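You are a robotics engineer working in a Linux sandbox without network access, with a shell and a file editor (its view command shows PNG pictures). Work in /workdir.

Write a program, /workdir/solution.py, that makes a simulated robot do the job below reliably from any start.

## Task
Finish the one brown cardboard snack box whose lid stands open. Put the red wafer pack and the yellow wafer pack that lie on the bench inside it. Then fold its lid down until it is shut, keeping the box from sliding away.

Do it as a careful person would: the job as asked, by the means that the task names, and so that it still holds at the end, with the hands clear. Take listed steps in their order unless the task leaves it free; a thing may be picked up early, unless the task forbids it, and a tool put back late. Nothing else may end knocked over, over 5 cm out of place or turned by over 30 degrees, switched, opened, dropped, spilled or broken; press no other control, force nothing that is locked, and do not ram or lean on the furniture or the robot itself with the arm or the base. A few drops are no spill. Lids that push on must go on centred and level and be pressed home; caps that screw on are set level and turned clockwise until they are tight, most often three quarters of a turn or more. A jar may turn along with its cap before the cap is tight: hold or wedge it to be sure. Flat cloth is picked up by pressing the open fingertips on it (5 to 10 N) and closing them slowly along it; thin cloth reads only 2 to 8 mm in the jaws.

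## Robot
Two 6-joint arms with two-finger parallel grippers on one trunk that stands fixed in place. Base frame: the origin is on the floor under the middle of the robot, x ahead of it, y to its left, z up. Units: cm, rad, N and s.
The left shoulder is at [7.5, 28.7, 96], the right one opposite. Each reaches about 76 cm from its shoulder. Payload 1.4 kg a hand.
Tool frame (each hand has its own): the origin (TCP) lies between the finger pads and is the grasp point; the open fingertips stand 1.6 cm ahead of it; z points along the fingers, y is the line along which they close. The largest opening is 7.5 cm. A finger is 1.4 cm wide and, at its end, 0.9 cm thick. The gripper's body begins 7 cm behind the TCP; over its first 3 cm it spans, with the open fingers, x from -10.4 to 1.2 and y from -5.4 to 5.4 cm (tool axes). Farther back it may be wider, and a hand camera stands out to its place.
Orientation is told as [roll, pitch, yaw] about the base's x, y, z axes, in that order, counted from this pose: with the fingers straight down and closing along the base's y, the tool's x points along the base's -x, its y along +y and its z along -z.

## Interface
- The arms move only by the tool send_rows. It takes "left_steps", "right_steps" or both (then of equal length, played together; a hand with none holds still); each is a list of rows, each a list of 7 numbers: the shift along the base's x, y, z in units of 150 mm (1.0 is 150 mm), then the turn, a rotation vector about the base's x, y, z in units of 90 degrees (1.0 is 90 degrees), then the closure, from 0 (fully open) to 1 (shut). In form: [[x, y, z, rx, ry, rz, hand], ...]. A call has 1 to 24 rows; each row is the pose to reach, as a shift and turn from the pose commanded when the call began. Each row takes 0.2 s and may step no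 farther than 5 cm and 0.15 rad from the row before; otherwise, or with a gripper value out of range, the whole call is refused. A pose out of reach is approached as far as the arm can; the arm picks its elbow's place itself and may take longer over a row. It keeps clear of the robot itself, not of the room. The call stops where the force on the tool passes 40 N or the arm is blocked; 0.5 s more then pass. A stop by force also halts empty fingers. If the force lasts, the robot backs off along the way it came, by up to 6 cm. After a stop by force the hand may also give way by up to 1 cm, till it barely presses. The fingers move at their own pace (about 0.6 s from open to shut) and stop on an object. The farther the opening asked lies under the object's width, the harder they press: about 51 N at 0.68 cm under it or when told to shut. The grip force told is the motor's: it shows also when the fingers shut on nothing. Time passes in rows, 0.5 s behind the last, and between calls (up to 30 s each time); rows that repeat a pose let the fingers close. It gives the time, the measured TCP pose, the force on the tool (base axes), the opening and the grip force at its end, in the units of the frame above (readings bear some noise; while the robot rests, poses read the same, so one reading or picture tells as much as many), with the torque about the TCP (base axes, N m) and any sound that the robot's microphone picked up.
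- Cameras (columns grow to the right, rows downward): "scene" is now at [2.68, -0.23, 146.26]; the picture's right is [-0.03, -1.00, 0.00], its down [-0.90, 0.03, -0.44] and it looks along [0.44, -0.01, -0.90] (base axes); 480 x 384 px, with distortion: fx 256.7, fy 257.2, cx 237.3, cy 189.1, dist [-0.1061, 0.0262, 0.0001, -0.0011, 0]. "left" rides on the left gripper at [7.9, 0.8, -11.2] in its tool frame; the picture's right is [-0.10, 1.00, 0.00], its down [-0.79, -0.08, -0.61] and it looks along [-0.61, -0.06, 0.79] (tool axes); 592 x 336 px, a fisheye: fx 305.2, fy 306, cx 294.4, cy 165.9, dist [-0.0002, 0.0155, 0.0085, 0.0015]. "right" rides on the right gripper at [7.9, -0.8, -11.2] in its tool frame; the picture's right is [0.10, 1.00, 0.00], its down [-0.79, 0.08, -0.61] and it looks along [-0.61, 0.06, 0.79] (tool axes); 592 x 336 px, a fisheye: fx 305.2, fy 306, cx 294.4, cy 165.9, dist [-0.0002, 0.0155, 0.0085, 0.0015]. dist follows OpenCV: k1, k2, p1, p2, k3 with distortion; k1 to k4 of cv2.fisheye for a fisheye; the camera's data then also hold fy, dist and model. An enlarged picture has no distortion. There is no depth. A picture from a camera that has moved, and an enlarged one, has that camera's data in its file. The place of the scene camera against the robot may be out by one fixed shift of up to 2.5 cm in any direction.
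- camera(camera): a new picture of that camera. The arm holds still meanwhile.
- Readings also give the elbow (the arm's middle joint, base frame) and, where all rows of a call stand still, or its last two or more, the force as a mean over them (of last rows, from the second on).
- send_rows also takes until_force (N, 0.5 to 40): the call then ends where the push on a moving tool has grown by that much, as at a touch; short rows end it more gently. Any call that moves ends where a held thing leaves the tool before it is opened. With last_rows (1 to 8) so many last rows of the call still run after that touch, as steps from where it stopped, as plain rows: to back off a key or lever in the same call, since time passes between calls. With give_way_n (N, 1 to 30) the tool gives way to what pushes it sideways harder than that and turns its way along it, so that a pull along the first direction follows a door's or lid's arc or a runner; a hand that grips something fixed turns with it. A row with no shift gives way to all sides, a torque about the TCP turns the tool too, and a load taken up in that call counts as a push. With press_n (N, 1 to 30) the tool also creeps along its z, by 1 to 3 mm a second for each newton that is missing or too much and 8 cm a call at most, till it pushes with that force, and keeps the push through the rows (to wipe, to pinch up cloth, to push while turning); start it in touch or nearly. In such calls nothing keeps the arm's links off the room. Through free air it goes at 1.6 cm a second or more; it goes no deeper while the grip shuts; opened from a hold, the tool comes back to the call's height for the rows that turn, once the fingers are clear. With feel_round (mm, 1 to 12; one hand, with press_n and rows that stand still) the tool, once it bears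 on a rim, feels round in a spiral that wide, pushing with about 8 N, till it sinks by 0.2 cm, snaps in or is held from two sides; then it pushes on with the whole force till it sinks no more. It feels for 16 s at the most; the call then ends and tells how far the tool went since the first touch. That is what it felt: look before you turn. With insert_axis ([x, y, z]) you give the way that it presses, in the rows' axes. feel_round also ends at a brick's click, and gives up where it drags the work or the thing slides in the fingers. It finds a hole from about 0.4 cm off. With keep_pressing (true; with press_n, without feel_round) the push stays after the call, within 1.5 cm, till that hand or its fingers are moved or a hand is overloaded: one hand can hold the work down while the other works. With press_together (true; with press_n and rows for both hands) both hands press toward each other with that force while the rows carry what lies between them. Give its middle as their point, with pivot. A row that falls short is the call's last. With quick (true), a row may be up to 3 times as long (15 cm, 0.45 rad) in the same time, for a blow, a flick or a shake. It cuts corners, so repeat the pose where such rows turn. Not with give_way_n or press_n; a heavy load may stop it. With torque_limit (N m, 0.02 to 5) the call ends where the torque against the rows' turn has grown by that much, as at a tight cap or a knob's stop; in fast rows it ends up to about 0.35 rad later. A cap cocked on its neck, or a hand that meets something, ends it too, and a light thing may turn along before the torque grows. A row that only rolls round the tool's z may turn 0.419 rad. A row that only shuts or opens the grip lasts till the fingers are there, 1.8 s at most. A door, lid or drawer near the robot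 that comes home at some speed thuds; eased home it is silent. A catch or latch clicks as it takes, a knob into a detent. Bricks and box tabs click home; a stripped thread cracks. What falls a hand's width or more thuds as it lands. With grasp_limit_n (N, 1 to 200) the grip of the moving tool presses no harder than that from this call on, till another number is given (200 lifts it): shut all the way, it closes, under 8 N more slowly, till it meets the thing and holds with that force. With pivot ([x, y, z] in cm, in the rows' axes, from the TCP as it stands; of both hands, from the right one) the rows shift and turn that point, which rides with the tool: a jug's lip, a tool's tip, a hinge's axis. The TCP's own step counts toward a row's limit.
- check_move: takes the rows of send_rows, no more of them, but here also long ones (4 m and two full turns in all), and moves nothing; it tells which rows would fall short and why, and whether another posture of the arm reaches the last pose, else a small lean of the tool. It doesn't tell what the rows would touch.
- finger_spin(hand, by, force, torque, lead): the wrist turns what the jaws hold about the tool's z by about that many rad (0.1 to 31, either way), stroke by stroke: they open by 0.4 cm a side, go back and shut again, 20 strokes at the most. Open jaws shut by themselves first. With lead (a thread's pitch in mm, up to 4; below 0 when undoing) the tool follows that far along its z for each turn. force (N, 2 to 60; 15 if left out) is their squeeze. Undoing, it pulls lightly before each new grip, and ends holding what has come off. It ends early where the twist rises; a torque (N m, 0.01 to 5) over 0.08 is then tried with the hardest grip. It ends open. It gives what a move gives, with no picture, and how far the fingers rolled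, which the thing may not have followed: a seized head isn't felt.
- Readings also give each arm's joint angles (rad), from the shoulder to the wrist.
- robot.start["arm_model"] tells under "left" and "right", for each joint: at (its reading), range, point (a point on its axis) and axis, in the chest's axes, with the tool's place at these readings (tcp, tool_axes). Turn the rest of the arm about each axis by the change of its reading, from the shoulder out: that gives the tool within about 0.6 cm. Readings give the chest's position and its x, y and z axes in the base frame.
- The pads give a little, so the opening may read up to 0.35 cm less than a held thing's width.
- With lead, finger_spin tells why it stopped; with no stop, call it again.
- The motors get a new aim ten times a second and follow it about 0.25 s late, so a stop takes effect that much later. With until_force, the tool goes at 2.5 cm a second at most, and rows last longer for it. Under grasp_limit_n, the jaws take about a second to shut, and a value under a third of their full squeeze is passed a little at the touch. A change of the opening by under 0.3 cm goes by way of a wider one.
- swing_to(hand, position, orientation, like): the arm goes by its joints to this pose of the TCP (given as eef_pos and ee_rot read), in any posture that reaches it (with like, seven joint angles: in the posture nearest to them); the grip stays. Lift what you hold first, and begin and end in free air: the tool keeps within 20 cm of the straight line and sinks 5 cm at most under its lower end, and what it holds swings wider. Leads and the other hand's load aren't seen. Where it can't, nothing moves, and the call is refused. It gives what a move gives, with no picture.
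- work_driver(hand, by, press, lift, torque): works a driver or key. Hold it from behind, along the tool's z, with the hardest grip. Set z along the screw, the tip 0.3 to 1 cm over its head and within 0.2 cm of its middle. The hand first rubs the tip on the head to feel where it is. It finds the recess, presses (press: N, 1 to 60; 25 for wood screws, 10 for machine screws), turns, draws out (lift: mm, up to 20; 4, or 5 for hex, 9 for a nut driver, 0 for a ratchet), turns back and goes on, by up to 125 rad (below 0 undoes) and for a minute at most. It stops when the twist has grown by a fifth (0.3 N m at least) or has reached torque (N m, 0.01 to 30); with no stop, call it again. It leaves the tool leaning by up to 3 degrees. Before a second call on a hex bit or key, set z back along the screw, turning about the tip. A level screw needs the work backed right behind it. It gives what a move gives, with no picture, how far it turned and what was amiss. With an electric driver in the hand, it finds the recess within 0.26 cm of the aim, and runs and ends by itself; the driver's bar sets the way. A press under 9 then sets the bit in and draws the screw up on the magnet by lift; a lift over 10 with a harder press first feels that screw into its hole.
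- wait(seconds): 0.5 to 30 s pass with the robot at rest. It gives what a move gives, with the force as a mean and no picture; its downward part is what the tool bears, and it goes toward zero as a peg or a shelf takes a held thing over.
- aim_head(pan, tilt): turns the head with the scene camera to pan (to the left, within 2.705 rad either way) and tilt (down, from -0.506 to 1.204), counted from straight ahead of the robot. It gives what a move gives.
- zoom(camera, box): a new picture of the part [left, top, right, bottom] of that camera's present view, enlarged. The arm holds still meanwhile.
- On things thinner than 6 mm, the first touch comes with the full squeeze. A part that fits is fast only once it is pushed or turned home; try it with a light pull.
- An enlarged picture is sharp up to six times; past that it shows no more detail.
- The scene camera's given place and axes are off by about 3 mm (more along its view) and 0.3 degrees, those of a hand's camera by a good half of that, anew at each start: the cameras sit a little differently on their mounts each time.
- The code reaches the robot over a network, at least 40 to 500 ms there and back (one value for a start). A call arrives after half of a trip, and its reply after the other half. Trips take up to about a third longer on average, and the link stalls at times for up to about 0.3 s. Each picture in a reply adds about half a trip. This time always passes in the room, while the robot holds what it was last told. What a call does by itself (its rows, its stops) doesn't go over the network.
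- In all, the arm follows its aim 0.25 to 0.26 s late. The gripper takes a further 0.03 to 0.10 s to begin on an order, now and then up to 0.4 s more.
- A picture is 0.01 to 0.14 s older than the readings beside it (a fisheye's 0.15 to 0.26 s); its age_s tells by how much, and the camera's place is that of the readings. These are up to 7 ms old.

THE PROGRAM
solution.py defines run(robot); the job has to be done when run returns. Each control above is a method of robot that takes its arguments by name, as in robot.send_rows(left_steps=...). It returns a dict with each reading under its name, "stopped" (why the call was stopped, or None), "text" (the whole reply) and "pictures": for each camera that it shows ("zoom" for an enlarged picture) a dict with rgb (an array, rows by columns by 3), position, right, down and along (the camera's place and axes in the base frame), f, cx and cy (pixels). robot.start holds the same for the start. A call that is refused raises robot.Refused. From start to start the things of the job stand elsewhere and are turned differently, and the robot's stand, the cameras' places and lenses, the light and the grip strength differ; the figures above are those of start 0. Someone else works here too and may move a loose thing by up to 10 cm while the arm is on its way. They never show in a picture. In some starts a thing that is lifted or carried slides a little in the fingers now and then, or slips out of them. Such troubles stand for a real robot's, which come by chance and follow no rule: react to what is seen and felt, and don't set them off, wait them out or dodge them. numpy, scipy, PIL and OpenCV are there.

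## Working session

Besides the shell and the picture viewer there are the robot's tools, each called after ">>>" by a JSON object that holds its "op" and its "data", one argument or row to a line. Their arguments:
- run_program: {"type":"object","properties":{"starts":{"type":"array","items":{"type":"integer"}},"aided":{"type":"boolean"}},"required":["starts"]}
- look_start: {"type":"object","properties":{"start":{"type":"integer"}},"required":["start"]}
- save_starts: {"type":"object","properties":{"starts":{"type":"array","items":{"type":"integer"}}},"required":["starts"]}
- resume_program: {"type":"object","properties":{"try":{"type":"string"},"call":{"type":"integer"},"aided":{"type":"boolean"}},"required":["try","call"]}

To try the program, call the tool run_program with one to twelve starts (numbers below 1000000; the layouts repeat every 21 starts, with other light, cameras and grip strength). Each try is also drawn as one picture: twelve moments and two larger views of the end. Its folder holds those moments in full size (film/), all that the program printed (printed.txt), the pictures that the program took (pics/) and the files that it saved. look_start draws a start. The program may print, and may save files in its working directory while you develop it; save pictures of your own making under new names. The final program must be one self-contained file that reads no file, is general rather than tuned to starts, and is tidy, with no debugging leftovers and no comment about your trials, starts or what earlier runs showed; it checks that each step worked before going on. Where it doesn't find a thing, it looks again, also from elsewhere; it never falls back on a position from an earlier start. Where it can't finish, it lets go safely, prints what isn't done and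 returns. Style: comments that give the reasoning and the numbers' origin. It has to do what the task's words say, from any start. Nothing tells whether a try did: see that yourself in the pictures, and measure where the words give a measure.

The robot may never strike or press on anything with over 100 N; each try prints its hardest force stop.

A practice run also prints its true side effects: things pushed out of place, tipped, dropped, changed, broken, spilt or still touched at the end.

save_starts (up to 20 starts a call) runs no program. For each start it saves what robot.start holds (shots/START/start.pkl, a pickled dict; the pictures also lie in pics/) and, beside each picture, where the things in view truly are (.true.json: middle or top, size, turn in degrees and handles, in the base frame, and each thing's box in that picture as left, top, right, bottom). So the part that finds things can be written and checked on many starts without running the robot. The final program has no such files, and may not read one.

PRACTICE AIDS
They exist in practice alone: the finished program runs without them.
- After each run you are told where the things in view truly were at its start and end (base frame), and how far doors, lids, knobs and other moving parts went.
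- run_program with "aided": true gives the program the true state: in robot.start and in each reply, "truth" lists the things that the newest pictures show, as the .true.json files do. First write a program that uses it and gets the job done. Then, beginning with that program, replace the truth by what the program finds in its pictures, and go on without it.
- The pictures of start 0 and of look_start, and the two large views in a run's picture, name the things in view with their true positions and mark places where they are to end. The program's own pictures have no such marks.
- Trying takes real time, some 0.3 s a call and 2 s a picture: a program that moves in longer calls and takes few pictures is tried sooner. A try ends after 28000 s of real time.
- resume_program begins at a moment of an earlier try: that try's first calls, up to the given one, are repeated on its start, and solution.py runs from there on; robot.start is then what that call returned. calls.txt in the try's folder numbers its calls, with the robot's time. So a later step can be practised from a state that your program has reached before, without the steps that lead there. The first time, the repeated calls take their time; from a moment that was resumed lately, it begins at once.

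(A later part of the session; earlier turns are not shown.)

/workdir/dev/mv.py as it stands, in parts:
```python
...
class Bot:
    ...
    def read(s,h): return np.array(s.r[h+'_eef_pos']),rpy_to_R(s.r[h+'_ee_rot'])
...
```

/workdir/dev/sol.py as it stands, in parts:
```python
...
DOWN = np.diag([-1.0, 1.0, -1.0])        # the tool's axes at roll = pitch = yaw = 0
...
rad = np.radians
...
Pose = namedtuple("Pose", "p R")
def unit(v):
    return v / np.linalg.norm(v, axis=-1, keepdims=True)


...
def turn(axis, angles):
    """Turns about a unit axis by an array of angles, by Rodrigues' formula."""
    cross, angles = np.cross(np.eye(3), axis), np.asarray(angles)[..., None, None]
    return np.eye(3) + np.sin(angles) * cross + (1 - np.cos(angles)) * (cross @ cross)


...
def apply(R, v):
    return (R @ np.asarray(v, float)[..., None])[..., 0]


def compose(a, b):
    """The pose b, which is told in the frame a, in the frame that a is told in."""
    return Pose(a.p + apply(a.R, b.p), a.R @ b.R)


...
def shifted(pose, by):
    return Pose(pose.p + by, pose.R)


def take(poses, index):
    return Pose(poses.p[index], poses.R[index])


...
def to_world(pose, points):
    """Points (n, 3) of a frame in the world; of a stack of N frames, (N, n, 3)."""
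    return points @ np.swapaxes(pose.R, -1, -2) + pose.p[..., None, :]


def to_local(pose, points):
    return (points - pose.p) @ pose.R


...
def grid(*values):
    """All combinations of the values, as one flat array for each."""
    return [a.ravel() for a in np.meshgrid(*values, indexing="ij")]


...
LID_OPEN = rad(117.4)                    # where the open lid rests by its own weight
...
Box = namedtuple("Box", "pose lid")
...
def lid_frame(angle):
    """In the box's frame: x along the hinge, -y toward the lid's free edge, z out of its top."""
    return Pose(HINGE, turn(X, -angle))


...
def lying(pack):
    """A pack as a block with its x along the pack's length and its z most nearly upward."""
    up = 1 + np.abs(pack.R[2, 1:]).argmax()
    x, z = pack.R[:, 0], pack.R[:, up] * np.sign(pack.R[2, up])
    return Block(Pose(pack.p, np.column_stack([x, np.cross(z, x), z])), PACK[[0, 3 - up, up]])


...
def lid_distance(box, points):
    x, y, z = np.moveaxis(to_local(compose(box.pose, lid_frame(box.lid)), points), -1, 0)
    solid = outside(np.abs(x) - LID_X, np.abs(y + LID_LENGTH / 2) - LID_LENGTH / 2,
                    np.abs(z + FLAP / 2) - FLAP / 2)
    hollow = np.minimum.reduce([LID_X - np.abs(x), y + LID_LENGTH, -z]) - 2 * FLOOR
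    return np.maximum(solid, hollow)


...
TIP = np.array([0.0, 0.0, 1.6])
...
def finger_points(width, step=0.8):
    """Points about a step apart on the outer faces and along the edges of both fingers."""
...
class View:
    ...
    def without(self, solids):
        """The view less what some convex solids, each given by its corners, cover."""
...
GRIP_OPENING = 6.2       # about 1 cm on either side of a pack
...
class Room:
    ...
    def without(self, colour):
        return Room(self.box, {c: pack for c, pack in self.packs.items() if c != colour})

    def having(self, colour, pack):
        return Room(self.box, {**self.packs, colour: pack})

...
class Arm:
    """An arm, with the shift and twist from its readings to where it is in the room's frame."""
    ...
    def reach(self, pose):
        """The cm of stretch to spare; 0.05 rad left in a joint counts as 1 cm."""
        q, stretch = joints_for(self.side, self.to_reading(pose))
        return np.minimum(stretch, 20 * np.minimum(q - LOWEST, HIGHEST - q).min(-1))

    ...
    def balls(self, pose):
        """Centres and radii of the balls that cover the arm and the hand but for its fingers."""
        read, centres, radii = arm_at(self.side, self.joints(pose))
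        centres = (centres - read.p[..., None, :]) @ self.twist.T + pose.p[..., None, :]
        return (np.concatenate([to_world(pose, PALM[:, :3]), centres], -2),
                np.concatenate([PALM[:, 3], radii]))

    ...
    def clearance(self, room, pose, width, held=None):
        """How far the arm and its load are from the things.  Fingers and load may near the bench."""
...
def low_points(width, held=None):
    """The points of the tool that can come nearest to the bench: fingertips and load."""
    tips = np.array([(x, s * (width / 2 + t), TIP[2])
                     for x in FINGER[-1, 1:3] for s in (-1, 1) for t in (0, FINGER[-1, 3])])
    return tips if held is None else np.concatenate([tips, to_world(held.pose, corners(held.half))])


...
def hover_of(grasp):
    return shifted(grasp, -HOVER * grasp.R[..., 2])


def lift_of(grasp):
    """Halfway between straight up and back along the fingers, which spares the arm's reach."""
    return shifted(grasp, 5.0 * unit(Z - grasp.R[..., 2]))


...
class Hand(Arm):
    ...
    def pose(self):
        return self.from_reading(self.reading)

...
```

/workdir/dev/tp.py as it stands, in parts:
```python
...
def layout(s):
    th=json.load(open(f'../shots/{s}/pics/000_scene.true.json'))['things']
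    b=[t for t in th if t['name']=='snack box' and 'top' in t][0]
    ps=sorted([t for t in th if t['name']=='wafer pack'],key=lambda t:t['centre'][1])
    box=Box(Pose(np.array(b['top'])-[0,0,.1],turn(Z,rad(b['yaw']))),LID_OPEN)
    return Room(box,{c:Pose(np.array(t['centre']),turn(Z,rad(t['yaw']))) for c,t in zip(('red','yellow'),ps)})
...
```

View /workdir/runs/015_start17/pics/000_scene.png

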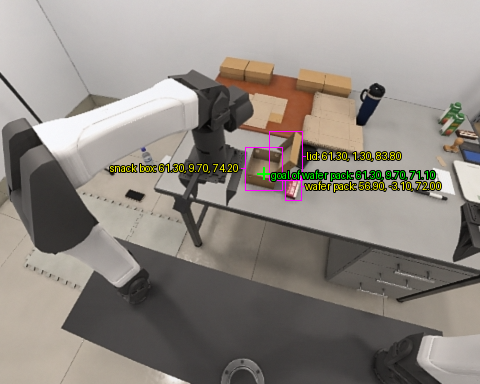

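```bash
cd /workdir/dev; cat > t4.py <<'E'
from tp import *
def probe(room,colour):
  for arm in (Arm('left'),Arm('right')):
    block, others = lying(room.packs[colour]), room.without(colour)
    flip, pitch, roll, skew, offset = grid((0, 180), (0, 10, 20, 28, 36, 44), (-25,-20,-15, -10, -5, 0, 5, 10, 15,20,25),(-42,-28, -14, 0, 14, 28,42), (0, -1.5, 1.5, -3, 3,-4,4))
    heading = np.arctan2(-block.pose.R[0, 1], block.pose.R[1, 1])
    R = turn(Z, heading + rad(flip + skew)) @ turn(X, rad(roll)) @ turn(Y, -rad(pitch)) @ DOWN
    middle = block.pose.p + np.outer(offset * np.cos(rad(flip)), block.pose.R[:, 0])
    p = middle - 0.5 * apply(R, TIP)
    p[:, 2] += middle[:, 2] - block.half[2] + 0.35 - to_world(Pose(p, R), low_points(GRIP_OPENING))[..., 2].min(-1)
    poses=Pose(p,R); r=arm.reach(poses); i=np.flatnonzero(r>0.7)
    if not len(i): print(arm.side,'no reach'); continue
    P=take(poses,i)
    c=[arm.clearance(others,a,GRIP_OPENING) for a in (P,shifted(P,-3*P.R[...,2]),shifted(P,2.5*Z),hover_of(P),lift_of(P))]
    odd=(roll/10)**2+(skew/12)**2+.15*offset**2
    ok=np.flatnonzero(np.minimum(c[0],c[1])>0.4)
    print(arm.side,len(i),len(ok))
    for k in ok[np.argsort(odd[i][ok])][:6]:
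        j=i[k]; print('  ',flip[j],pitch[j],roll[j],skew[j],offset[j],'reach',round(r[j],1),'clear',[round(x[k],1) for x in c])
probe(layout(17),'red')
room=layout(10); room=room.having('red',Pose(np.array([61.5,-3.3,72.]),turn(Z,rad(22)))); probe(room,'red')
E
python3 t4.py
```

```text
left 1090 74
   0 44 20 0 0.0 reach 1.4 clear [np.float64(1.3), np.float64(0.9), np.float64(0.2), np.float64(1.1), np.float64(-0.1)]
   0 44 20 0 -1.5 reach 2.5 clear [np.float64(1.2), np.float64(0.8), np.float64(0.1), np.float64(2.3), np.float64(-0.1)]
   0 44 20 0 -3.0 reach 3.6 clear [np.float64(1.1), np.float64(0.8), np.float64(-0.0), np.float64(3.6), np.float64(0.6)]
   0 36 20 -14 0.0 reach 1.3 clear [np.float64(0.9), np.float64(0.5), np.float64(-0.1), np.float64(0.2), np.float64(-0.1)]
   0 44 20 -14 0.0 reach 4.4 clear [np.float64(0.9), np.float64(0.4), np.float64(-0.1), np.float64(0.5), np.float64(-0.1)]
   0 36 20 -14 -1.5 reach 2.5 clear [np.float64(1.1), np.float64(0.7), np.float64(0.1), np.float64(0.7), np.float64(-0.1)]
right 1608 338
   0 20 15 0 0.0 reach 3.1 clear [np.float64(1.3), np.float64(0.6), np.float64(0.1), np.float64(-0.0), np.float64(-0.4)]
   0 20 15 0 -1.5 reach 4.4 clear [np.float64(1.1), np.float64(0.5), np.float64(-0.0), np.float64(-0.1), np.float64(-0.4)]
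   0 20 15 0 1.5 reach 1.8 clear [np.float64(1.4), np.float64(0.7), np.float64(0.2), np.float64(-0.1), np.float64(-0.3)]
   0 10 15 0 -3.0 reach 2.0 clear [np.float64(1.1), np.float64(0.5), np.float64(-0.0), np.float64(-0.0), np.float64(-0.4)]
   0 28 15 0 3.0 reach 3.4 clear [np.float64(1.2), np.float64(0.5), np.float64(0.0), np.float64(-0.1), np.float64(-0.2)]
   0 44 20 0 0.0 reach 11.7 clear [np.float64(1.3), np.float64(0.9), np.float64(0.2), np.float64(1.1), np.float64(-0.1)]
left 342 0
right 1010 0
```

```bash
cd /workdir; python3 dev/sm.py 013; awk '/> fold_lid/{f=1} f' runs/013_start9/log.txt | cut -c1-200 | head -70
```

```text
013_start0 Frr Frr Frr R3.0 Fly Fly R6.0 pack:v101=0.89 arby:v103=0.44 C1.2r9 !the box is not where it was arby:v123=0.48 C1.2r9 !the box is not where it was C1.2r9 !the box is not where it was C1.2r9 t503.4
013_start1 pack:v011=0.89 Frr pack:v022=0.8 Frr Flr !the red pack does not keep its place Flr Frr Flr !the red pack does not keep its place Frr arby:v085=0.48 R4.9 Fly Fly held:v125=0.86 held:v127=0.82 R4.4 C1.3r8 t430.4
013_start2 Frr arby:v012=0.46 arby:v012=0.46 arby:v015=0.4 arby:v015=0.4 R1.3 pack:v051=0 Fly Fly pack:v071=0.65 Fly !the yellow pack does not keep its place pack:v083=0 Fly Fly R3.9 pack:v117=0.83 pack:v123=0 C1.5r8 pack:v156=0 t316.1
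013_start4 Frr held:v026=0.83 held:v029=0.89 R1.2 Fly arby:v049=0.42 arby:v049=0.42 held:v067=0.83 held:v070=0.75 R1.9 C2.2r8 thud t241.0
013_start5 Frr held:v028=0.73 held:v031=0.74 R4.7 Fly held:v068=0.87 held:v070=0.89 R4.1 C1.0r9 thud t237.2
013_start6 Frr R2.2 Fly Fly held:v072=0.89 held:v075=0.84 R7.8 pack:v087=0.8 pack:v091=0.84 C1.3l8 !the box is not where it was C1.3l8 thud t308.5
013_start7 Frr R1.4 Fly pack:v059=0.65 Fly Fly pack:v070=0.62 pack:v075=0.73 held:v082=0.8 held:v085=0.85 held:v088=0.85 R3.4 C0.9r8 t323.6
013_start8 Frr Frr R2.2 Fly Fly R4.2 C1.0l9 thud t254.3
013_start9 Frr Frr pack:v023=0.85 pack:v026=0.84 pack:v031=0.7 Frr !the red pack does not keep its place Frr pack:v049=0.82 pack:v054=0.74 held:v064=0.89 held:v067=0.88 R6.5 arby:v079=0.44 arby:v079=0.44 arby:v082=0.42 arby:v082=0.42 arby:v086=0.47 Fly held:v112=0.84 held:v114=0.85 arby:v114=0.42 R4.2 arby:v125=0.47 C1.7r8 arby:v130=0.45 arby:v138=0.48 arby:v141=0.24 thud arby:v157=0.27 t367.4
013_start10 pack:v010=0.75 Flr pack:v021=0 !the red pack is not where it was !the red pack lies where no hand can grip it pack:v034=0.85 pack:v035=0.89 !the red pack lies where no hand can grip it pack:v040=0.87 !the red pack lies where no hand can grip it pack:v043=0.74 pack:v045=0.89 !the red pack lies where no hand can grip it pack:v050=0.86 !the red pack lies where no hand can grip it pack:v053=0.86 !the red pack lies where no hand can grip it pack:v060=0.86 !the red pack lies where no hand can grip it pack:v065=0.86 !the red pack lies where no hand can grip it pack:v068=0.79 !the red pack lies where no hand can grip it pack:v075=0.87 !the red pack lies where no hand can grip it pack:v078=0.79 pack:v080=0.86 !the red pack lies where no hand can grip it pack:v085=0.88 !the red pack lies where no hand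 can grip it pack:v095=0.86 !the red pack lies where no hand can grip it t51.9
 > fold_lid 
   - closing_plan  -> Closing(1.7 right [ 0.56  0.66 -0.5 ] (0, 9.4) leave 8 P([56.8 13.8 75.6] z[ 0.64 -0.42 -0.64] y-144))  [10.4s]
   > approach left P([54.3 16.2 78.9] z[ 0.64 -0.42 -0.64] y-144)
     - travel left P([54.3 16.2 78.9] z[ 0.64 -0.42 -0.64] y-144) -> None err [0.46 0.23 0.96] 0.8 lead [0.  0.  0.4] w0.0 [0.0s]
     - fit_nearby v130 -> Fit(0.45 n293 P([61.3  8.4 72.6] z[-0.01 -0.    1.  ] y-143))  [0.8s]
     - settle left P([54.3 16.2 78.9] z[ 0.64 -0.42 -0.64] y-144) -> None err [0.02 0.09 0.15] 0.4 lead [-0.35 -0.17 -0.35] w0.0 [0.0s]
   - settle left P([56.3 14.4 75.6] z[ 0.64 -0.42 -0.64] y-144) -> None err [ 0.17 -0.02  0.11] 0.4 lead [-0.11 -0.09 -0.52] w0.0 [0.0s]
   - fit_nearby v138 -> Fit(0.48 n240 P([61.3  8.3 72.6] z[-0.02 -0.01  1.  ] y-143))  [0.8s]
   - align left P([61.3  8.3 72.6] z[-0.02 -0.01  1.  ] y-143) P([61.5  8.2 72.6] z[0. 0. 1.] y-143) -> None shift [0.86 0.88 0.99] twist [-0.08  3.36  1.76] [0.0s]
   - settle left P([56.8 13.8 75.6] z[ 0.64 -0.42 -0.64] y-144) 0.40 -> None err [ 0.09  0.12 -0.08] 0.3 lead [-0.11 -0.09 -0.52] w0.0 [0.0s]
   > approach right P([66.1 -6.9 89. ] z[ 0.56  0.66 -0.5 ] y157)
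     - travel right P([66.1 -6.9 89. ] z[ 0.56  0.66 -0.5 ] y157) -> None err [ 0.12 -0.18  0.74] 0.6 lead [0.  0.  0.4] w0.0 [0.1s]
        T pack [59.5, 8.9, 72.1] 35.0 0 box [60.9, 7.4, 71.1] -143.0 pack [62.0, 5.3, 72.1] 38.0 0 lid 140.4 
     - fit_nearby v141 -> Fit(0.24 n131 P([62.3  6.7 72.7] z[-0.01  0.01  1.  ] y-142))  [0.5s]
     - settle right P([66.1 -6.9 89. ] z[ 0.56  0.66 -0.5 ] y157) -> None err [0.12 0.01 0.17] 0.9 lead [-0.47  0.12 -1.11] w0.0 [0.0s]
   - settle right P([68.9 -3.6 86.5] z[ 0.56  0.66 -0.5 ] y157) -> None err [ 1.3  -0.82  1.73] 0.7 lead [-1.07  0.85 -1.46] w0.0 [0.0s]
   - travel left P([ 23.9  46.9 101. ] z[-0.06 -0.   -1.  ] y-178) 4.00 -> None err [-0.02 -0.44  0.15] 0.7 lead [0.  0.  0.4] w0.0 [0.1s]
      !! None ["right joints allow a turn about the tool's z of: [1.047, -2.967]", 'heard: thud'] [-5.4, -4.0, 4.6]
 > survey 
      T pack [59.7, 9.7, 72.1] 48.0 0 box [61.4, 8.5, 71.1] -131.0 pack [63.0, 6.7, 72.1] 51.0 0 lid 0.8 
   - fit_nearby v157 -> Fit(0.27 n150 P([61.6  9.4 72.6] z[-0.  0.  1.] y-138))  [0.3s]
   - measure_box Box(P([61.5  8.2 72.6] z[0. 0. 1.] y-143) lid 0.0) -> None  [1.3s]
   - search_box v158 0.00 72.56 -> None  [0.1s]
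   - search_box v158 2.05 72.56 -> None  [0.1s]
   - search_box v158 1.57 72.56 -> None  [0.1s]
   - travel right P([ 24.2 -45.3 101.4] z[-0.01 -0.03 -1.  ] y179) 4.00 -> None err [0.31 0.27 0.34] 0.5 lead [0.  0.  0.4] w0.0 [0.1s]
   - fit_nearby v161 -> Fit(0.66 n275 P([62.3  9.  72.5] z[0. 0. 1.] y-131))  [0.4s]
   - measure_box Box(P([61.5  8.2 72.6] z[0. 0. 1.] y-143) lid 0.0) -> Box(P([62.3  9.  72.6] z[0. 0. 1.] y-131) lid -0.5)  [1.6s]
   > find_packs 
 cpu 133 robot time 367.4
```

```bash
cd /workdir; grep -n "T " runs/013_start9/log.txt | cut -c1-180 | head -40; echo; grep -n "T " runs/013_start8/log.txt | cut -c1-180 | head -40
```

```text
2:      T pack [67.2, -39.1, 72.0] -50.0 0 box [61.3, 7.6, 71.1] -143.0 pack [63.9, 25.6, 72.0] 61.0 0 lid 117.4 
19:        T pack [61.5, -38.0, 72.0] -52.0 0 box [61.3, 7.6, 71.1] -143.0 pack [63.9, 25.6, 72.0] 61.0 0 lid 117.4 
65:        T pack [61.6, -37.9, 72.0] -52.0 0 box [61.3, 7.6, 71.1] -143.0 pack [63.9, 25.6, 72.0] 61.0 0 lid 117.4 
67:        T pack [58.7, -36.4, 74.5] -51.0 4 box [61.3, 7.6, 71.1] -143.0 pack [63.9, 25.6, 72.0] 61.0 0 lid 117.4 
73:        T pack [60.1, 8.4, 82.6] 36.0 20 box [61.3, 7.6, 71.1] -143.0 pack [63.9, 25.6, 72.0] 61.0 0 lid 117.4 
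76:        T pack [60.0, 8.4, 82.5] 36.0 20 box [61.3, 7.6, 71.1] -143.0 pack [63.9, 25.6, 72.0] 61.0 0 lid 117.4 
80:        T pack [61.1, 9.8, 83.4] 27.0 28 box [61.3, 7.6, 71.1] -143.0 pack [63.9, 25.6, 72.0] 61.0 0 lid 117.4 
83:        T pack [61.1, 9.9, 83.5] 27.0 28 box [61.3, 7.6, 71.1] -143.0 pack [63.9, 25.6, 72.0] 61.0 0 lid 117.4 
87:        T pack [59.5, 9.2, 83.3] 37.0 18 box [61.3, 7.6, 71.1] -143.0 pack [63.9, 25.6, 72.0] 61.0 0 lid 117.4 
96:          T pack [59.3, 9.3, 72.1] 35.0 0 box [60.7, 7.8, 71.1] -143.0 pack [63.9, 25.6, 72.0] 61.0 0 lid 144.0 
101:            T pack [59.3, 9.2, 72.1] 35.0 0 box [60.7, 7.7, 71.1] -143.0 pack [63.9, 25.6, 72.0] 61.0 0 lid 142.9 
145:        T pack [59.3, 9.2, 72.1] 35.0 0 box [60.7, 7.7, 71.1] -143.0 pack [62.4, 25.4, 75.3] 61.0 2 lid 142.9 
151:        T pack [59.3, 9.2, 72.1] 35.0 0 box [60.7, 7.7, 71.1] -143.0 pack [61.4, 5.5, 82.7] 37.0 11 lid 142.9 
154:        T pack [59.3, 9.2, 72.1] 35.0 0 box [60.7, 7.7, 71.1] -143.0 pack [61.5, 5.5, 82.8] 37.0 11 lid 142.9 
160:          T pack [59.3, 9.2, 72.1] 35.0 0 box [60.7, 7.7, 71.1] -143.0 pack [61.8, 5.6, 72.1] 38.0 0 lid 142.9 
190:        T pack [59.5, 8.9, 72.1] 35.0 0 box [60.9, 7.4, 71.1] -143.0 pack [62.0, 5.3, 72.1] 38.0 0 lid 140.4 
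197:      T pack [59.7, 9.7, 72.1] 48.0 0 box [61.4, 8.5, 71.1] -131.0 pack [63.0, 6.7, 72.1] 51.0 0 lid 0.8 

2:      T pack [57.4, -29.8, 72.0] 57.0 0 box [51.1, -1.1, 71.1] -15.0 pack [52.1, 26.2, 72.0] -69.0 0 lid 117.4 
35:        T pack [57.5, -29.9, 72.0] 57.0 0 box [51.1, -1.1, 71.1] -15.0 pack [52.1, 26.2, 72.0] -69.0 0 lid 117.4 
37:        T pack [56.6, -29.9, 74.4] 58.0 1 box [51.1, -1.1, 71.1] -15.0 pack [52.1, 26.2, 72.0] -69.0 0 lid 117.4 
43:        T pack [49.7, -0.9, 82.5] 74.0 8 box [51.1, -1.1, 71.1] -15.0 pack [52.1, 26.2, 72.0] -69.0 0 lid 117.4 
52:          T pack [49.1, -0.5, 72.1] 75.0 0 box [51.4, -1.0, 71.1] -14.0 pack [52.1, 26.2, 72.0] -69.0 0 lid 133.2 
57:            T pack [48.7, -0.4, 72.1] 74.0 0 box [51.1, -0.9, 71.1] -15.0 pack [52.1, 26.2, 72.0] -69.0 0 lid 127.2 
98:        T pack [48.7, -0.4, 72.1] 74.0 0 box [51.1, -0.9, 71.1] -15.0 pack [51.7, 26.0, 72.0] -67.0 1 lid 127.2 
100:        T pack [48.7, -0.4, 72.1] 74.0 0 box [51.1, -0.9, 71.1] -15.0 pack [51.2, 26.3, 76.6] -67.0 1 lid 127.2 
106:        T pack [48.7, -0.4, 72.1] 74.0 0 box [51.1, -0.9, 71.1] -15.0 pack [53.6, -0.9, 82.8] 77.0 18 lid 127.2 
115:          T pack [48.7, -0.4, 72.1] 74.0 0 box [51.1, -0.9, 71.1] -15.0 pack [54.1, -1.4, 72.1] 75.0 0 lid 127.3 
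146:        T pack [48.8, 0.1, 72.1] 74.0 0 box [51.2, -0.4, 71.1] -15.0 pack [54.3, -0.9, 72.1] 75.0 0 lid 124.7 
154:      T pack [48.9, 0.1, 72.1] 74.0 0 box [51.3, -0.5, 71.1] -15.0 pack [54.3, -0.9, 72.1] 75.0 0 lid 0.8 
```

```bash
cd /workdir; sed -n 68,100p runs/013_start9/log.txt | cut -c1-220; echo; sed -n 38,56p runs/013_start8/log.txt | cut -c1-220; ls runs/013_start8 runs/013_start8/film | head -60
```

```text
     - find_held v061 red P([1.2 0.  0.2] z[-0.68  0.   -0.73] y180) -> Fit(0.99 n93 P([ 1.5  0.1 -0.4] z[-0.68  0.   -0.74] y-180))  [0.1s]
     - sight_load right v061 -> None P([ 1.5  0.  -0.4] z[-0.68  0.   -0.74] y180) w3.96 [0.1s]
   < fetch  -> True  [16.4s]
   > put_in_box right [2.09 2.96 0.33 0.  ]
     - travel right P([61.8  9.9 84.8] z[ 0.51  0.64 -0.58] y-160) -> None err [ 0.13 -0.24  0.85] 0.4 lead [0.  0.  0.4] w3.96 [1.2s]
        T pack [60.1, 8.4, 82.6] 36.0 20 box [61.3, 7.6, 71.1] -143.0 pack [63.9, 25.6, 72.0] 61.0 0 lid 117.4 
     - find_held v064 red P([ 1.5  0.  -0.4] z[-0.68  0.   -0.74] y180) -> Fit(0.89 n111 P([ 4.  -0.   0.3] z[-0.97  0.   -0.25] y180))  [2.2s]
     - sight_load right v064 -> None P([ 4.  -0.   0.3] z[-0.97  0.   -0.25] y180) w3.96 [2.3s]
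        T pack [60.0, 8.4, 82.5] 36.0 20 box [61.3, 7.6, 71.1] -143.0 pack [63.9, 25.6, 72.0] 61.0 0 lid 117.4 
     - fit_nearby v064 -> Fit(0.56 n182 P([62.   8.4 72.9] z[-0.01 -0.    1.  ] y-142))  [0.8s]
     - align right P([62.   8.4 72.9] z[-0.01 -0.    1.  ] y-142) P([62.1  8.2 72.6] z[0. 0. 1.] y-143) -> None shift [0.91 0.2  1.15] twist [-0.76  1.26 -0.64] [0.0s]
     - travel right P([63.2 10.8 87.5] z[ 0.69  0.61 -0.4 ] y-176) -> None err [-0.12 -0.26 -1.05] 1.6 lead [0.  0.  0.4] w3.96 [0.2s]
        T pack [61.1, 9.8, 83.4] 27.0 28 box [61.3, 7.6, 71.1] -143.0 pack [63.9, 25.6, 72.0] 61.0 0 lid 117.4 
     - find_held v067 red P([ 4.  -0.   0.3] z[-0.97  0.   -0.25] y180) -> Fit(0.88 n96 P([ 1.6  0.1 -0.2] z[-0.65  0.   -0.76] y-180))  [2.4s]
     - sight_load right v067 -> None P([ 1.6  0.  -0.2] z[-0.65  0.   -0.76] y180) w3.96 [2.4s]
        T pack [61.1, 9.9, 83.5] 27.0 28 box [61.3, 7.6, 71.1] -143.0 pack [63.9, 25.6, 72.0] 61.0 0 lid 117.4 
     - fit_nearby v067 -> Fit(0.53 n183 P([62.1  8.2 72.7] z[-0.  0.  1.] y-143))  [0.8s]
     - align right P([62.1  8.2 72.7] z[-0.  0.  1.] y-143) P([62.1  8.2 72.6] z[0. 0. 1.] y-143) -> None shift [0.99 0.15 0.99] twist [-0.59  1.43 -0.32] [0.0s]
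     - travel right P([61.9  9.9 84.9] z[ 0.48  0.63 -0.61] y-158) -> None err [0.01 0.13 0.94] 0.6 lead [0.  0.  0.4] w3.96 [0.2s]
        T pack [59.5, 9.2, 83.3] 37.0 18 box [61.3, 7.6, 71.1] -143.0 pack [63.9, 25.6, 72.0] 61.0 0 lid 117.4 
     - find_held v070 red P([ 1.6  0.  -0.2] z[-0.65  0.   -0.76] y180) -> Fit(0.98 n96 P([ 1.6  0.1 -0.3] z[-0.65  0.   -0.76] y180))  [0.1s]
     - sight_load right v070 -> None P([ 1.6  0.  -0.3] z[-0.65  0.   -0.76] y180) w3.96 [0.1s]
     - fit_nearby v070 -> Fit(0.56 n188 P([62.3  7.9 72.4] z[-0.   -0.01  1.  ] y-143))  [0.8s]
     - align right P([62.3  7.9 72.4] z[-0.   -0.01  1.  ] y-143) P([62.1  8.2 72.6] z[0. 0. 1.] y-143) -> None shift [0.82 0.45 1.14] twist [-0.94  1.44 -0.44] [0.0s]
     release Rel(6.5 P([61.9  9.9 76.2] z[ 0.48  0.63 -0.61] y-158) [ 0.  -2.1  0. ]) pack at P([60.8  9.3 75.1] z[ 0.03 -0.32  0.95] y37) bench 72.56
     > let_go right Rel(6.5 P([61.9  9.9 76.2] z[ 0.48  0.63 -0.61] y-158) [ 0.  -2.1  0. ])
       - settle right P([61.9  9.9 84.9] z[ 0.48  0.63 -0.61] y-158) -> None err [-0.07  0.01 -0.08] 0.4 lead [ 0.02 -0.06 -0.54] w3.96 [0.0s]
       - settle right P([61.9  9.9 76.2] z[ 0.48  0.63 -0.61] y-158) 1.00 -> None err [-0.03  0.01 -0.03] 0.4 lead [ 0.02 -0.06 -0.54] w3.96 [0.0s]
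          T pack [59.3, 9.3, 72.1] 35.0 0 box [60.7, 7.8, 71.1] -143.0 pack [63.9, 25.6, 72.0] 61.0 0 lid 144.0 
       - work_jaws right 4.90 -> None 4.95 [0.0s]
     > look_for right red
       > visit_box right red
         - travel right P([55.5  4.2 89. ] z[ 0.49  0.33 -0.81] y-100) -> None err [-0.05 -0.1  -0.4 ] 0.9 lead [0.  0.  0.4] w7.52 [0.2s]

     - find_held v038 red P([1.  0.  0.9] z[-0.39  0.   -0.92] y180) -> Fit(1.04 n105 P([1.  0.1 0.9] z[-0.38 -0.   -0.92] y-179))  [0.1s]
     - sight_load right v038 -> None P([1.  0.  0.9] z[-0.38  0.   -0.92] y180) w3.93 [0.1s]
   < fetch  -> True  [1.7s]
   > put_in_box right [0.   0.08 1.15 1.99]
     - travel right P([51.   0.7 83.3] z[-0.02  0.4  -0.91] y-109) -> None err [0.23 0.02 1.16] 1.0 lead [0.  0.  0.4] w3.93 [0.3s]
        T pack [49.7, -0.9, 82.5] 74.0 8 box [51.1, -1.1, 71.1] -15.0 pack [52.1, 26.2, 72.0] -69.0 0 lid 117.4 
     - find_held v040 red P([1.  0.  0.9] z[-0.38  0.   -0.92] y180) -> Fit(1.05 n105 P([1.  0.1 0.8] z[-0.37 -0.   -0.93] y-179))  [0.1s]
     - sight_load right v040 -> None P([1.  0.  0.8] z[-0.37  0.   -0.93] y180) w3.93 [0.1s]
     - fit_nearby v040 -> Fit(0.59 n221 P([52.2 -0.  71.9] z[0. 0. 1.] y-15))  [0.6s]
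     - align right P([52.2 -0.  71.9] z[0. 0. 1.] y-15) P([52.7 -0.4 71.8] z[0. 0. 1.] y-15) -> None shift [ 1.59 -1.38 -0.15] twist [-5.27  1.61  0.66] [0.0s]
     release Rel(2.2 P([51.   0.7 74.6] z[-0.02  0.4  -0.91] y-109) [-2.2  0.   1.6]) pack at P([50.7  0.1 73.4] z[ 0.13 -0.05  0.99] y75) bench 71.84
     > let_go right Rel(2.2 P([51.   0.7 74.6] z[-0.02  0.4  -0.91] y-109) [-2.2  0.   1.6])
       - settle right P([51.   0.7 83.3] z[-0.02  0.4  -0.91] y-109) -> None err [-0.09 -0.03 -0.32] 0.5 lead [-0.23  0.01 -0.39] w3.93 [0.0s]
       - settle right P([51.   0.7 74.6] z[-0.02  0.4  -0.91] y-109) 1.00 -> None err [-0.07 -0.07 -0.16] 0.3 lead [-0.27 -0.16 -0.55] w3.93 [0.0s]
          T pack [49.1, -0.5, 72.1] 75.0 0 box [51.4, -1.0, 71.1] -14.0 pack [52.1, 26.2, 72.0] -69.0 0 lid 133.2 
       - work_jaws right 4.90 -> None 4.91 [0.0s]
     > look_for right red
       > visit_box right red
         - travel right P([51.  -1.5 91.9] z[ 0.34  0.22 -0.91] y-148) -> None err [-0.03 -0.07 -0.25] 0.9 lead [0.  0.  0.4] w7.51 [0.1s]
runs/013_start8:
calls.txt
film
film.png
log.txt
pics
printed.txt
rec.pkl
solution.py
v007.png
v009.png
v010.png
v011.png
v013.png
v017.png
v021.png
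v026.png
v031.png
v038.png
v040.png
v052.png
v054.png
v056.png
v058.png
v059.png
v062.png
v066.png
v070.png
v074.png
v076.png
v083.png
v087.png
v100.png
v102.png
v104.png
v107.png
v114.png
v117.png
v132.png
v134.png

runs/013_start8/film:
00_0s.png
01_12s.png
02_29s.png
03_46s.png
04_60s.png
05_85s.png
06_105s.png
07_128s.png
08_149s.png
09_180s.png
10_218s.png
11_256s.png
```

```bash
cd /workdir/dev; cat > t5.py <<'E'
from tp import *
def R_of(z,yaw):
    z=unit(np.array(z)); h=np.array([np.cos(rad(yaw)),np.sin(rad(yaw)),0]); x=unit(h-Z*(h@z)/z[2]); return np.column_stack([x,np.cross(z,x),z])
for name,p,z,yaw,bp,by in (('8',[51,.7,74.6],[-.02,.4,-.91],-109,[52.7,-.4,71.84],-15),('9',[61.9,9.9,76.2],[.48,.63,-.61],-158,[62.1,8.2,72.56],-143)):
    box=Box(Pose(np.array(bp),turn(Z,rad(by))),LID_OPEN); R=R_of(z,yaw); arm=Arm('right')
    for up in np.arange(8.7,-.1,-.87):
        pose=Pose(np.array(p)+up*Z,R); c,r=arm.balls(pose); d=lid_distance(box,c)-r; fp=finger_points(4.9); f=lid_distance(box,to_world(pose,fp))
        k=d.argmin(); print(name,round(up,1),'balls',d.min().round(2),to_local(pose,c[k]),r[k],'in lid frame',to_local(compose(box.pose,lid_frame(LID_OPEN)),c[k]),'fingers',f.min().round(2),fp[f.argmin()])
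E
python3 t5.py; cat viewhand.py | head -60; ls /workdir/runs/007_start1/pics | head -30
```

```text
8 8.7 balls 2.93 [-8.8 -3.6 -7.8] 1.3 in lid frame [  3.2 -13.1  -7. ] fingers 2.02 [-9.2 -4.8 -5.6]
8 7.8 balls 2.35 [-8.8 -3.6 -7.8] 1.3 in lid frame [  3.2 -12.3  -6.6] fingers 1.61 [-9.2 -4.8 -5.6]
8 7.0 balls 1.9 [-8.8 -3.6 -7.8] 1.3 in lid frame [  3.2 -11.6  -6.2] fingers 1.22 [-9.2 -4.8 -5.6]
8 6.1 balls 1.5 [-8.8 -3.6 -7.8] 1.3 in lid frame [  3.2 -10.8  -5.8] fingers 1.17 [-9.6 -4.8 -6.4]
8 5.2 balls 1.09 [-8.8 -3.6 -7.8] 1.3 in lid frame [  3.2 -10.   -5.4] fingers 1.13 [-9.6  2.5 -6.4]
8 4.3 balls 0.79 [-8.8 -1.8 -7.8] 1.3 in lid frame [ 1.4 -9.5 -5.1] fingers 1.25 [-7.3  4.8 -4.8]
8 3.5 balls 0.83 [-8.8  3.6 -7.8] 1.3 in lid frame [-4.  -9.4 -4.9] fingers 1.25 [-6.5  4.8 -4.8]
8 2.6 balls 1.45 [-7.1  3.6 -7.8] 1.3 in lid frame [-4.1 -7.3 -5.6] fingers 1.2 [-6.5  4.8 -4.8]
8 1.7 balls 1.32 [ -8.3  -0.  -10. ] 1.8 in lid frame [-0.2 -8.4 -6. ] fingers 1.15 [-5.7  4.8 -4.8]
8 0.9 balls 1.45 [-7.1  3.6 -7.8] 1.3 in lid frame [-4.1 -5.8 -4.8] fingers 1.1 [-4.9  4.8 -4.8]
8 -0.0 balls 1.34 [-5.4  3.6 -7.8] 1.3 in lid frame [-4.2 -3.7 -5.5] fingers 0.78 [-9.2 -4.8 -5.6]
9 8.7 balls 2.14 [-0.3 -3.6 -7.8] 1.3 in lid frame [ 4.7 -7.7 -6.4] fingers 2.61 [ 0.7 -4.8 -6.4]
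9 7.8 balls 1.74 [-0.3 -3.6 -7.8] 1.3 in lid frame [ 4.7 -6.9 -6. ] fingers 2.5 [-4.1 -4.8 -6.4]
9 7.0 balls 1.34 [-0.3 -3.6 -7.8] 1.3 in lid frame [ 4.7 -6.1 -5.6] fingers 2.4 [-5.6 -4.8 -6.4]
9 6.1 balls 0.94 [-0.3 -3.6 -7.8] 1.3 in lid frame [ 4.7 -5.4 -5.2] fingers 2.29 [-6.4 -4.8 -6.4]
9 5.2 balls 0.82 [-0.3 -3.6 -7.8] 1.3 in lid frame [ 4.7 -4.6 -4.8] fingers 2.05 [-8.  -4.8 -6.4]
9 4.3 balls 0.82 [-0.3 -3.6 -7.8] 1.3 in lid frame [ 4.7 -3.8 -4.4] fingers 1.95 [-9.6 -4.8 -6.4]
9 3.5 balls 0.82 [-0.3 -3.6 -7.8] 1.3 in lid frame [ 4.7 -3.  -4. ] fingers 2.23 [ 0.7 -4.8 -4.8]
9 2.6 balls 0.82 [-0.3 -3.6 -7.8] 1.3 in lid frame [ 4.7 -2.3 -3.6] fingers 1.82 [ 0.7 -4.8 -4.8]
9 1.7 balls 0.73 [-0.3 -1.8 -7.8] 1.3 in lid frame [ 4.8 -1.1 -5. ] fingers 1.42 [ 0.7 -4.8 -4.8]
9 0.9 balls 0.73 [-0.3 -1.8 -7.8] 1.3 in lid frame [ 4.8 -0.4 -4.6] fingers 1.17 [ 0.7 -4.8 -6.4]
9 -0.0 balls 0.64 [ -4.4   0.  -16.6] 4.3 in lid frame [ 9.  -7.9 -7.5] fingers 0.92 [-0.1 -4.8 -6.4]
import pickle,sys
from kin import *
out=pickle.load(open(sys.argv[1],'rb'))
ims=[]
for P,R,z in out:
    if z.get('model')=='fisheye': continue
    im=cv2.resize(z['rgb'],None,fx=2,fy=2,interpolation=cv2.INTER_CUBIC)
    im=(255*(im/255.)**0.6).astype(np.uint8)
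    v=R.T@unit(P-9*R[:,2]-z['position']); k=np.abs(v).argmax(); a,b=[(1,2),(0,2),(0,1)][k]
    for i in range(-14,12,2):
        for j in range(-20,4,2) if b==2 else range(-8,10,2):
            t=np.zeros(3); t[a]=i;t[b]=j
            u=project(z,P+R@t)*2+0.5
            cv2.circle(im,tuple(u.round().astype(int)),4 if i==0 or j==0 else 2,(255,0,0) if i==0 or j==0 else (0,200,0),-1)
            if i==10 or j==2: cv2.putText(im,f'{i},{j}',tuple(u.round().astype(int)),0,0.35,(0,0,255))
    cv2.putText(im,str(v.round(2))+'xyz'[a]+'xyz'[b],(10,20),0,0.6,(255,0,0))
    ims.append(im)
idx=[int(a) for a in sys.argv[2:]]
ims=[ims[i] for i in idx]
if len(ims)%2: ims.append(0*ims[0])
cv2.imwrite('../pics/a.png',np.vstack([np.hstack(ims[i:i+2]) for i in range(0,len(ims),2)])[...,::-1])
000_left.json
000_left.png
000_right.json
000_right.png
000_scene.json
000_scene.png
005_scene.json
005_scene.png
006_zoom.json
006_zoom.png
007_zoom.json
007_zoom.png
008_zoom.json
008_zoom.png
009_zoom.json
009_zoom.png
012_left.json
012_left.png
013_zoom.json
013_zoom.png
015_left.json
015_left.png
018_left.json
018_left.png
022_right.json
022_right.png
023_zoom.json
023_zoom.png
025_right.json
025_right.png
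```

```bash
cd /workdir/dev; cat > t6.py <<'E'
from tp import *
import glob,re
def R_of(z,yaw):
    z=unit(np.array(z)); h=np.array([np.cos(rad(yaw)),np.sin(rad(yaw)),0]); x=unit(h-Z*(h@z)/z[2]); return np.column_stack([x,np.cross(z,x),z])
def P(s):
    m=re.search(r'P\(\[([^\]]*)\] z\[([^\]]*)\] y(-?\d+)',s); return np.array(m[1].split(),float),np.array(m[2].split(),float),float(m[3])
def boxpts(xs,ys,zs): return np.column_stack(grid(*[np.linspace(a,b,2+int((b-a)/.4)) for a,b in (xs,ys,zs)]))
M={'box':boxpts((-10.4,1.2),(-5.4,5.4),(-10,-7)),'box8.5':boxpts((-10.4,1.2),(-5.4,5.4),(-8.5,-7)),'fing':finger_points(4.9,.4),'open':finger_points(7.5,.4)}
for d in sorted(glob.glob('../runs/01[23]*')):
    L=open(d+'/log.txt').read().split('\n'); lid=117.4
    for i,l in enumerate(L):
        if '- measure_box' in l and '-> Box' in l: bp,_,by=P(l.split('->')[1])
        m=re.search(r' T .*lid ([\d.]+)',l)
        if m: lid=float(m[1])
        if '> let_go' in l:
            p,z,yaw=P(l); after=[float(m[1]) for x in L[i:i+5] for m in [re.search(r' T .*lid ([\d.]+)',x)] if m]
            R=R_of(z,yaw); pose=Pose(bp,turn(Z,rad(by))); o=''
            way=Pose(p+np.outer(np.arange(0,8.8,.3),Z),np.tile(R,(30,1,1))); arm=Arm(l.split()[2])
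            c,r=arm.balls(way); o+=f'balls {(lid_distance(Box(pose,rad(lid)),c)-r).min():.1f} '
            for n,pts in M.items():
                W=to_world(way,pts); dist=lid_distance(Box(pose,rad(lid)),W).min()
                need=next(a for a in np.arange(lid,200,2) if lid_distance(Box(pose,rad(a)),W).min()>0) if dist<=0 else 0
                o+=f'{n} {dist:.1f}/{need:.0f} '
            print(d[8:],arm.side,lid,after[-1:],o)
E
python3 t6.py
```

```text
012_start3 right 117.4 [117.6] balls 1.1 box 0.6/0 box8.5 0.6/0 fing 1.0/0 open 0.0/0 
012_start3 left 117.6 [117.7] balls 1.6 box 0.7/0 box8.5 0.7/0 fing 1.1/0 open 0.0/0 Traceback (most recent call last):
  File "/workdir/dev/t6.py", line 22, in <module>
    need=next(a for a in np.arange(lid,200,2) if lid_distance(Box(pose,rad(a)),W).min()>0) if dist<=0 else 0
         ~~~~^^^^^^^^^^^^^^^^^^^^^^^^^^^^^^^^^^^^^^^^^^^^^^^^^^^^^^^^^^^^^^^^^^^^^^^^^^^^^
StopIteration
```

```bash
cd /workdir/dev; sed -i 's/need=next(a for a in np.arange(lid,200,2) if lid_distance(Box(pose,rad(a)),W).min()>0)/need=next((a for a in np.arange(lid,180,2) if lid_distance(Box(pose,rad(a)),W).min()>0.05),999)/; s/if dist<=0 else 0/if dist<=0.05 else 0/' t6.py; python3 t6.py
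```

```text
012_start3 right 117.4 [117.6] balls 1.1 box 0.6/0 box8.5 0.6/0 fing 1.0/0 open 0.0/121 
012_start3 left 117.6 [117.7] balls 1.6 box 0.7/0 box8.5 0.7/0 fing 1.1/0 open 0.0/120 
013_start0 right 117.4 [117.6] balls 0.9 box 0.4/0 box8.5 0.4/0 fing 0.7/0 open -0.1/999 
013_start0 left 117.9 [123.0] balls 0.9 box 0.4/0 box8.5 0.4/0 fing 0.4/0 open -0.0/124 
013_start1 right 117.4 [117.4] balls 0.6 box -0.1/179 box8.5 0.4/0 fing 0.9/0 open -0.1/999 
013_start1 left 119.1 [119.1] balls 2.7 box 2.0/0 box8.5 2.3/0 fing 0.4/0 open -0.1/999 
013_start2 right 117.3 [117.4] balls 1.1 box 0.9/0 box8.5 0.9/0 fing 0.9/0 open -0.1/157 
013_start2 left 117.5 [117.5] balls 0.9 box 0.4/0 box8.5 0.4/0 fing 0.6/0 open -0.1/120 
013_start4 right 117.4 [117.4] balls 1.9 box 1.5/0 box8.5 1.5/0 fing 1.3/0 open 0.6/0 
013_start4 left 118.3 [118.3] balls 5.5 box 5.4/0 box8.5 5.4/0 fing 3.7/0 open 3.7/0 
013_start5 right 117.3 [118.0] balls 0.6 box -0.1/177 box8.5 0.4/0 fing 0.9/0 open -0.1/999 
013_start5 left 119.8 [119.8] balls 1.1 box 0.7/0 box8.5 0.7/0 fing 0.7/0 open -0.1/999 
013_start6 right 117.4 [117.4] balls 1.0 box 0.4/0 box8.5 0.4/0 fing 1.5/0 open 0.2/0 
013_start6 left 117.4 [117.7] balls 0.8 box 0.2/0 box8.5 0.5/0 fing 1.4/0 open 0.7/0 
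013_start7 right 117.3 [117.4] balls 1.0 box 0.8/0 box8.5 0.8/0 fing 0.9/0 open -0.1/161 
013_start7 left 118.0 [118.1] balls 1.2 box 0.8/0 box8.5 0.8/0 fing 1.0/0 open -0.0/120 
013_start8 right 117.4 [133.2] balls 0.7 box 0.7/0 box8.5 0.7/0 fing 0.8/0 open -0.1/155 
013_start8 left 127.2 [127.3] balls 1.7 box 0.6/0 box8.5 1.0/0 fing 1.0/0 open 0.3/0 
013_start9 right 117.4 [144.0] balls 0.6 box -0.1/179 box8.5 0.3/0 fing 0.9/0 open -0.1/999 
013_start9 left 142.9 [142.9] balls 1.7 box 0.9/0 box8.5 0.9/0 fing 0.5/0 open -0.1/999 
```

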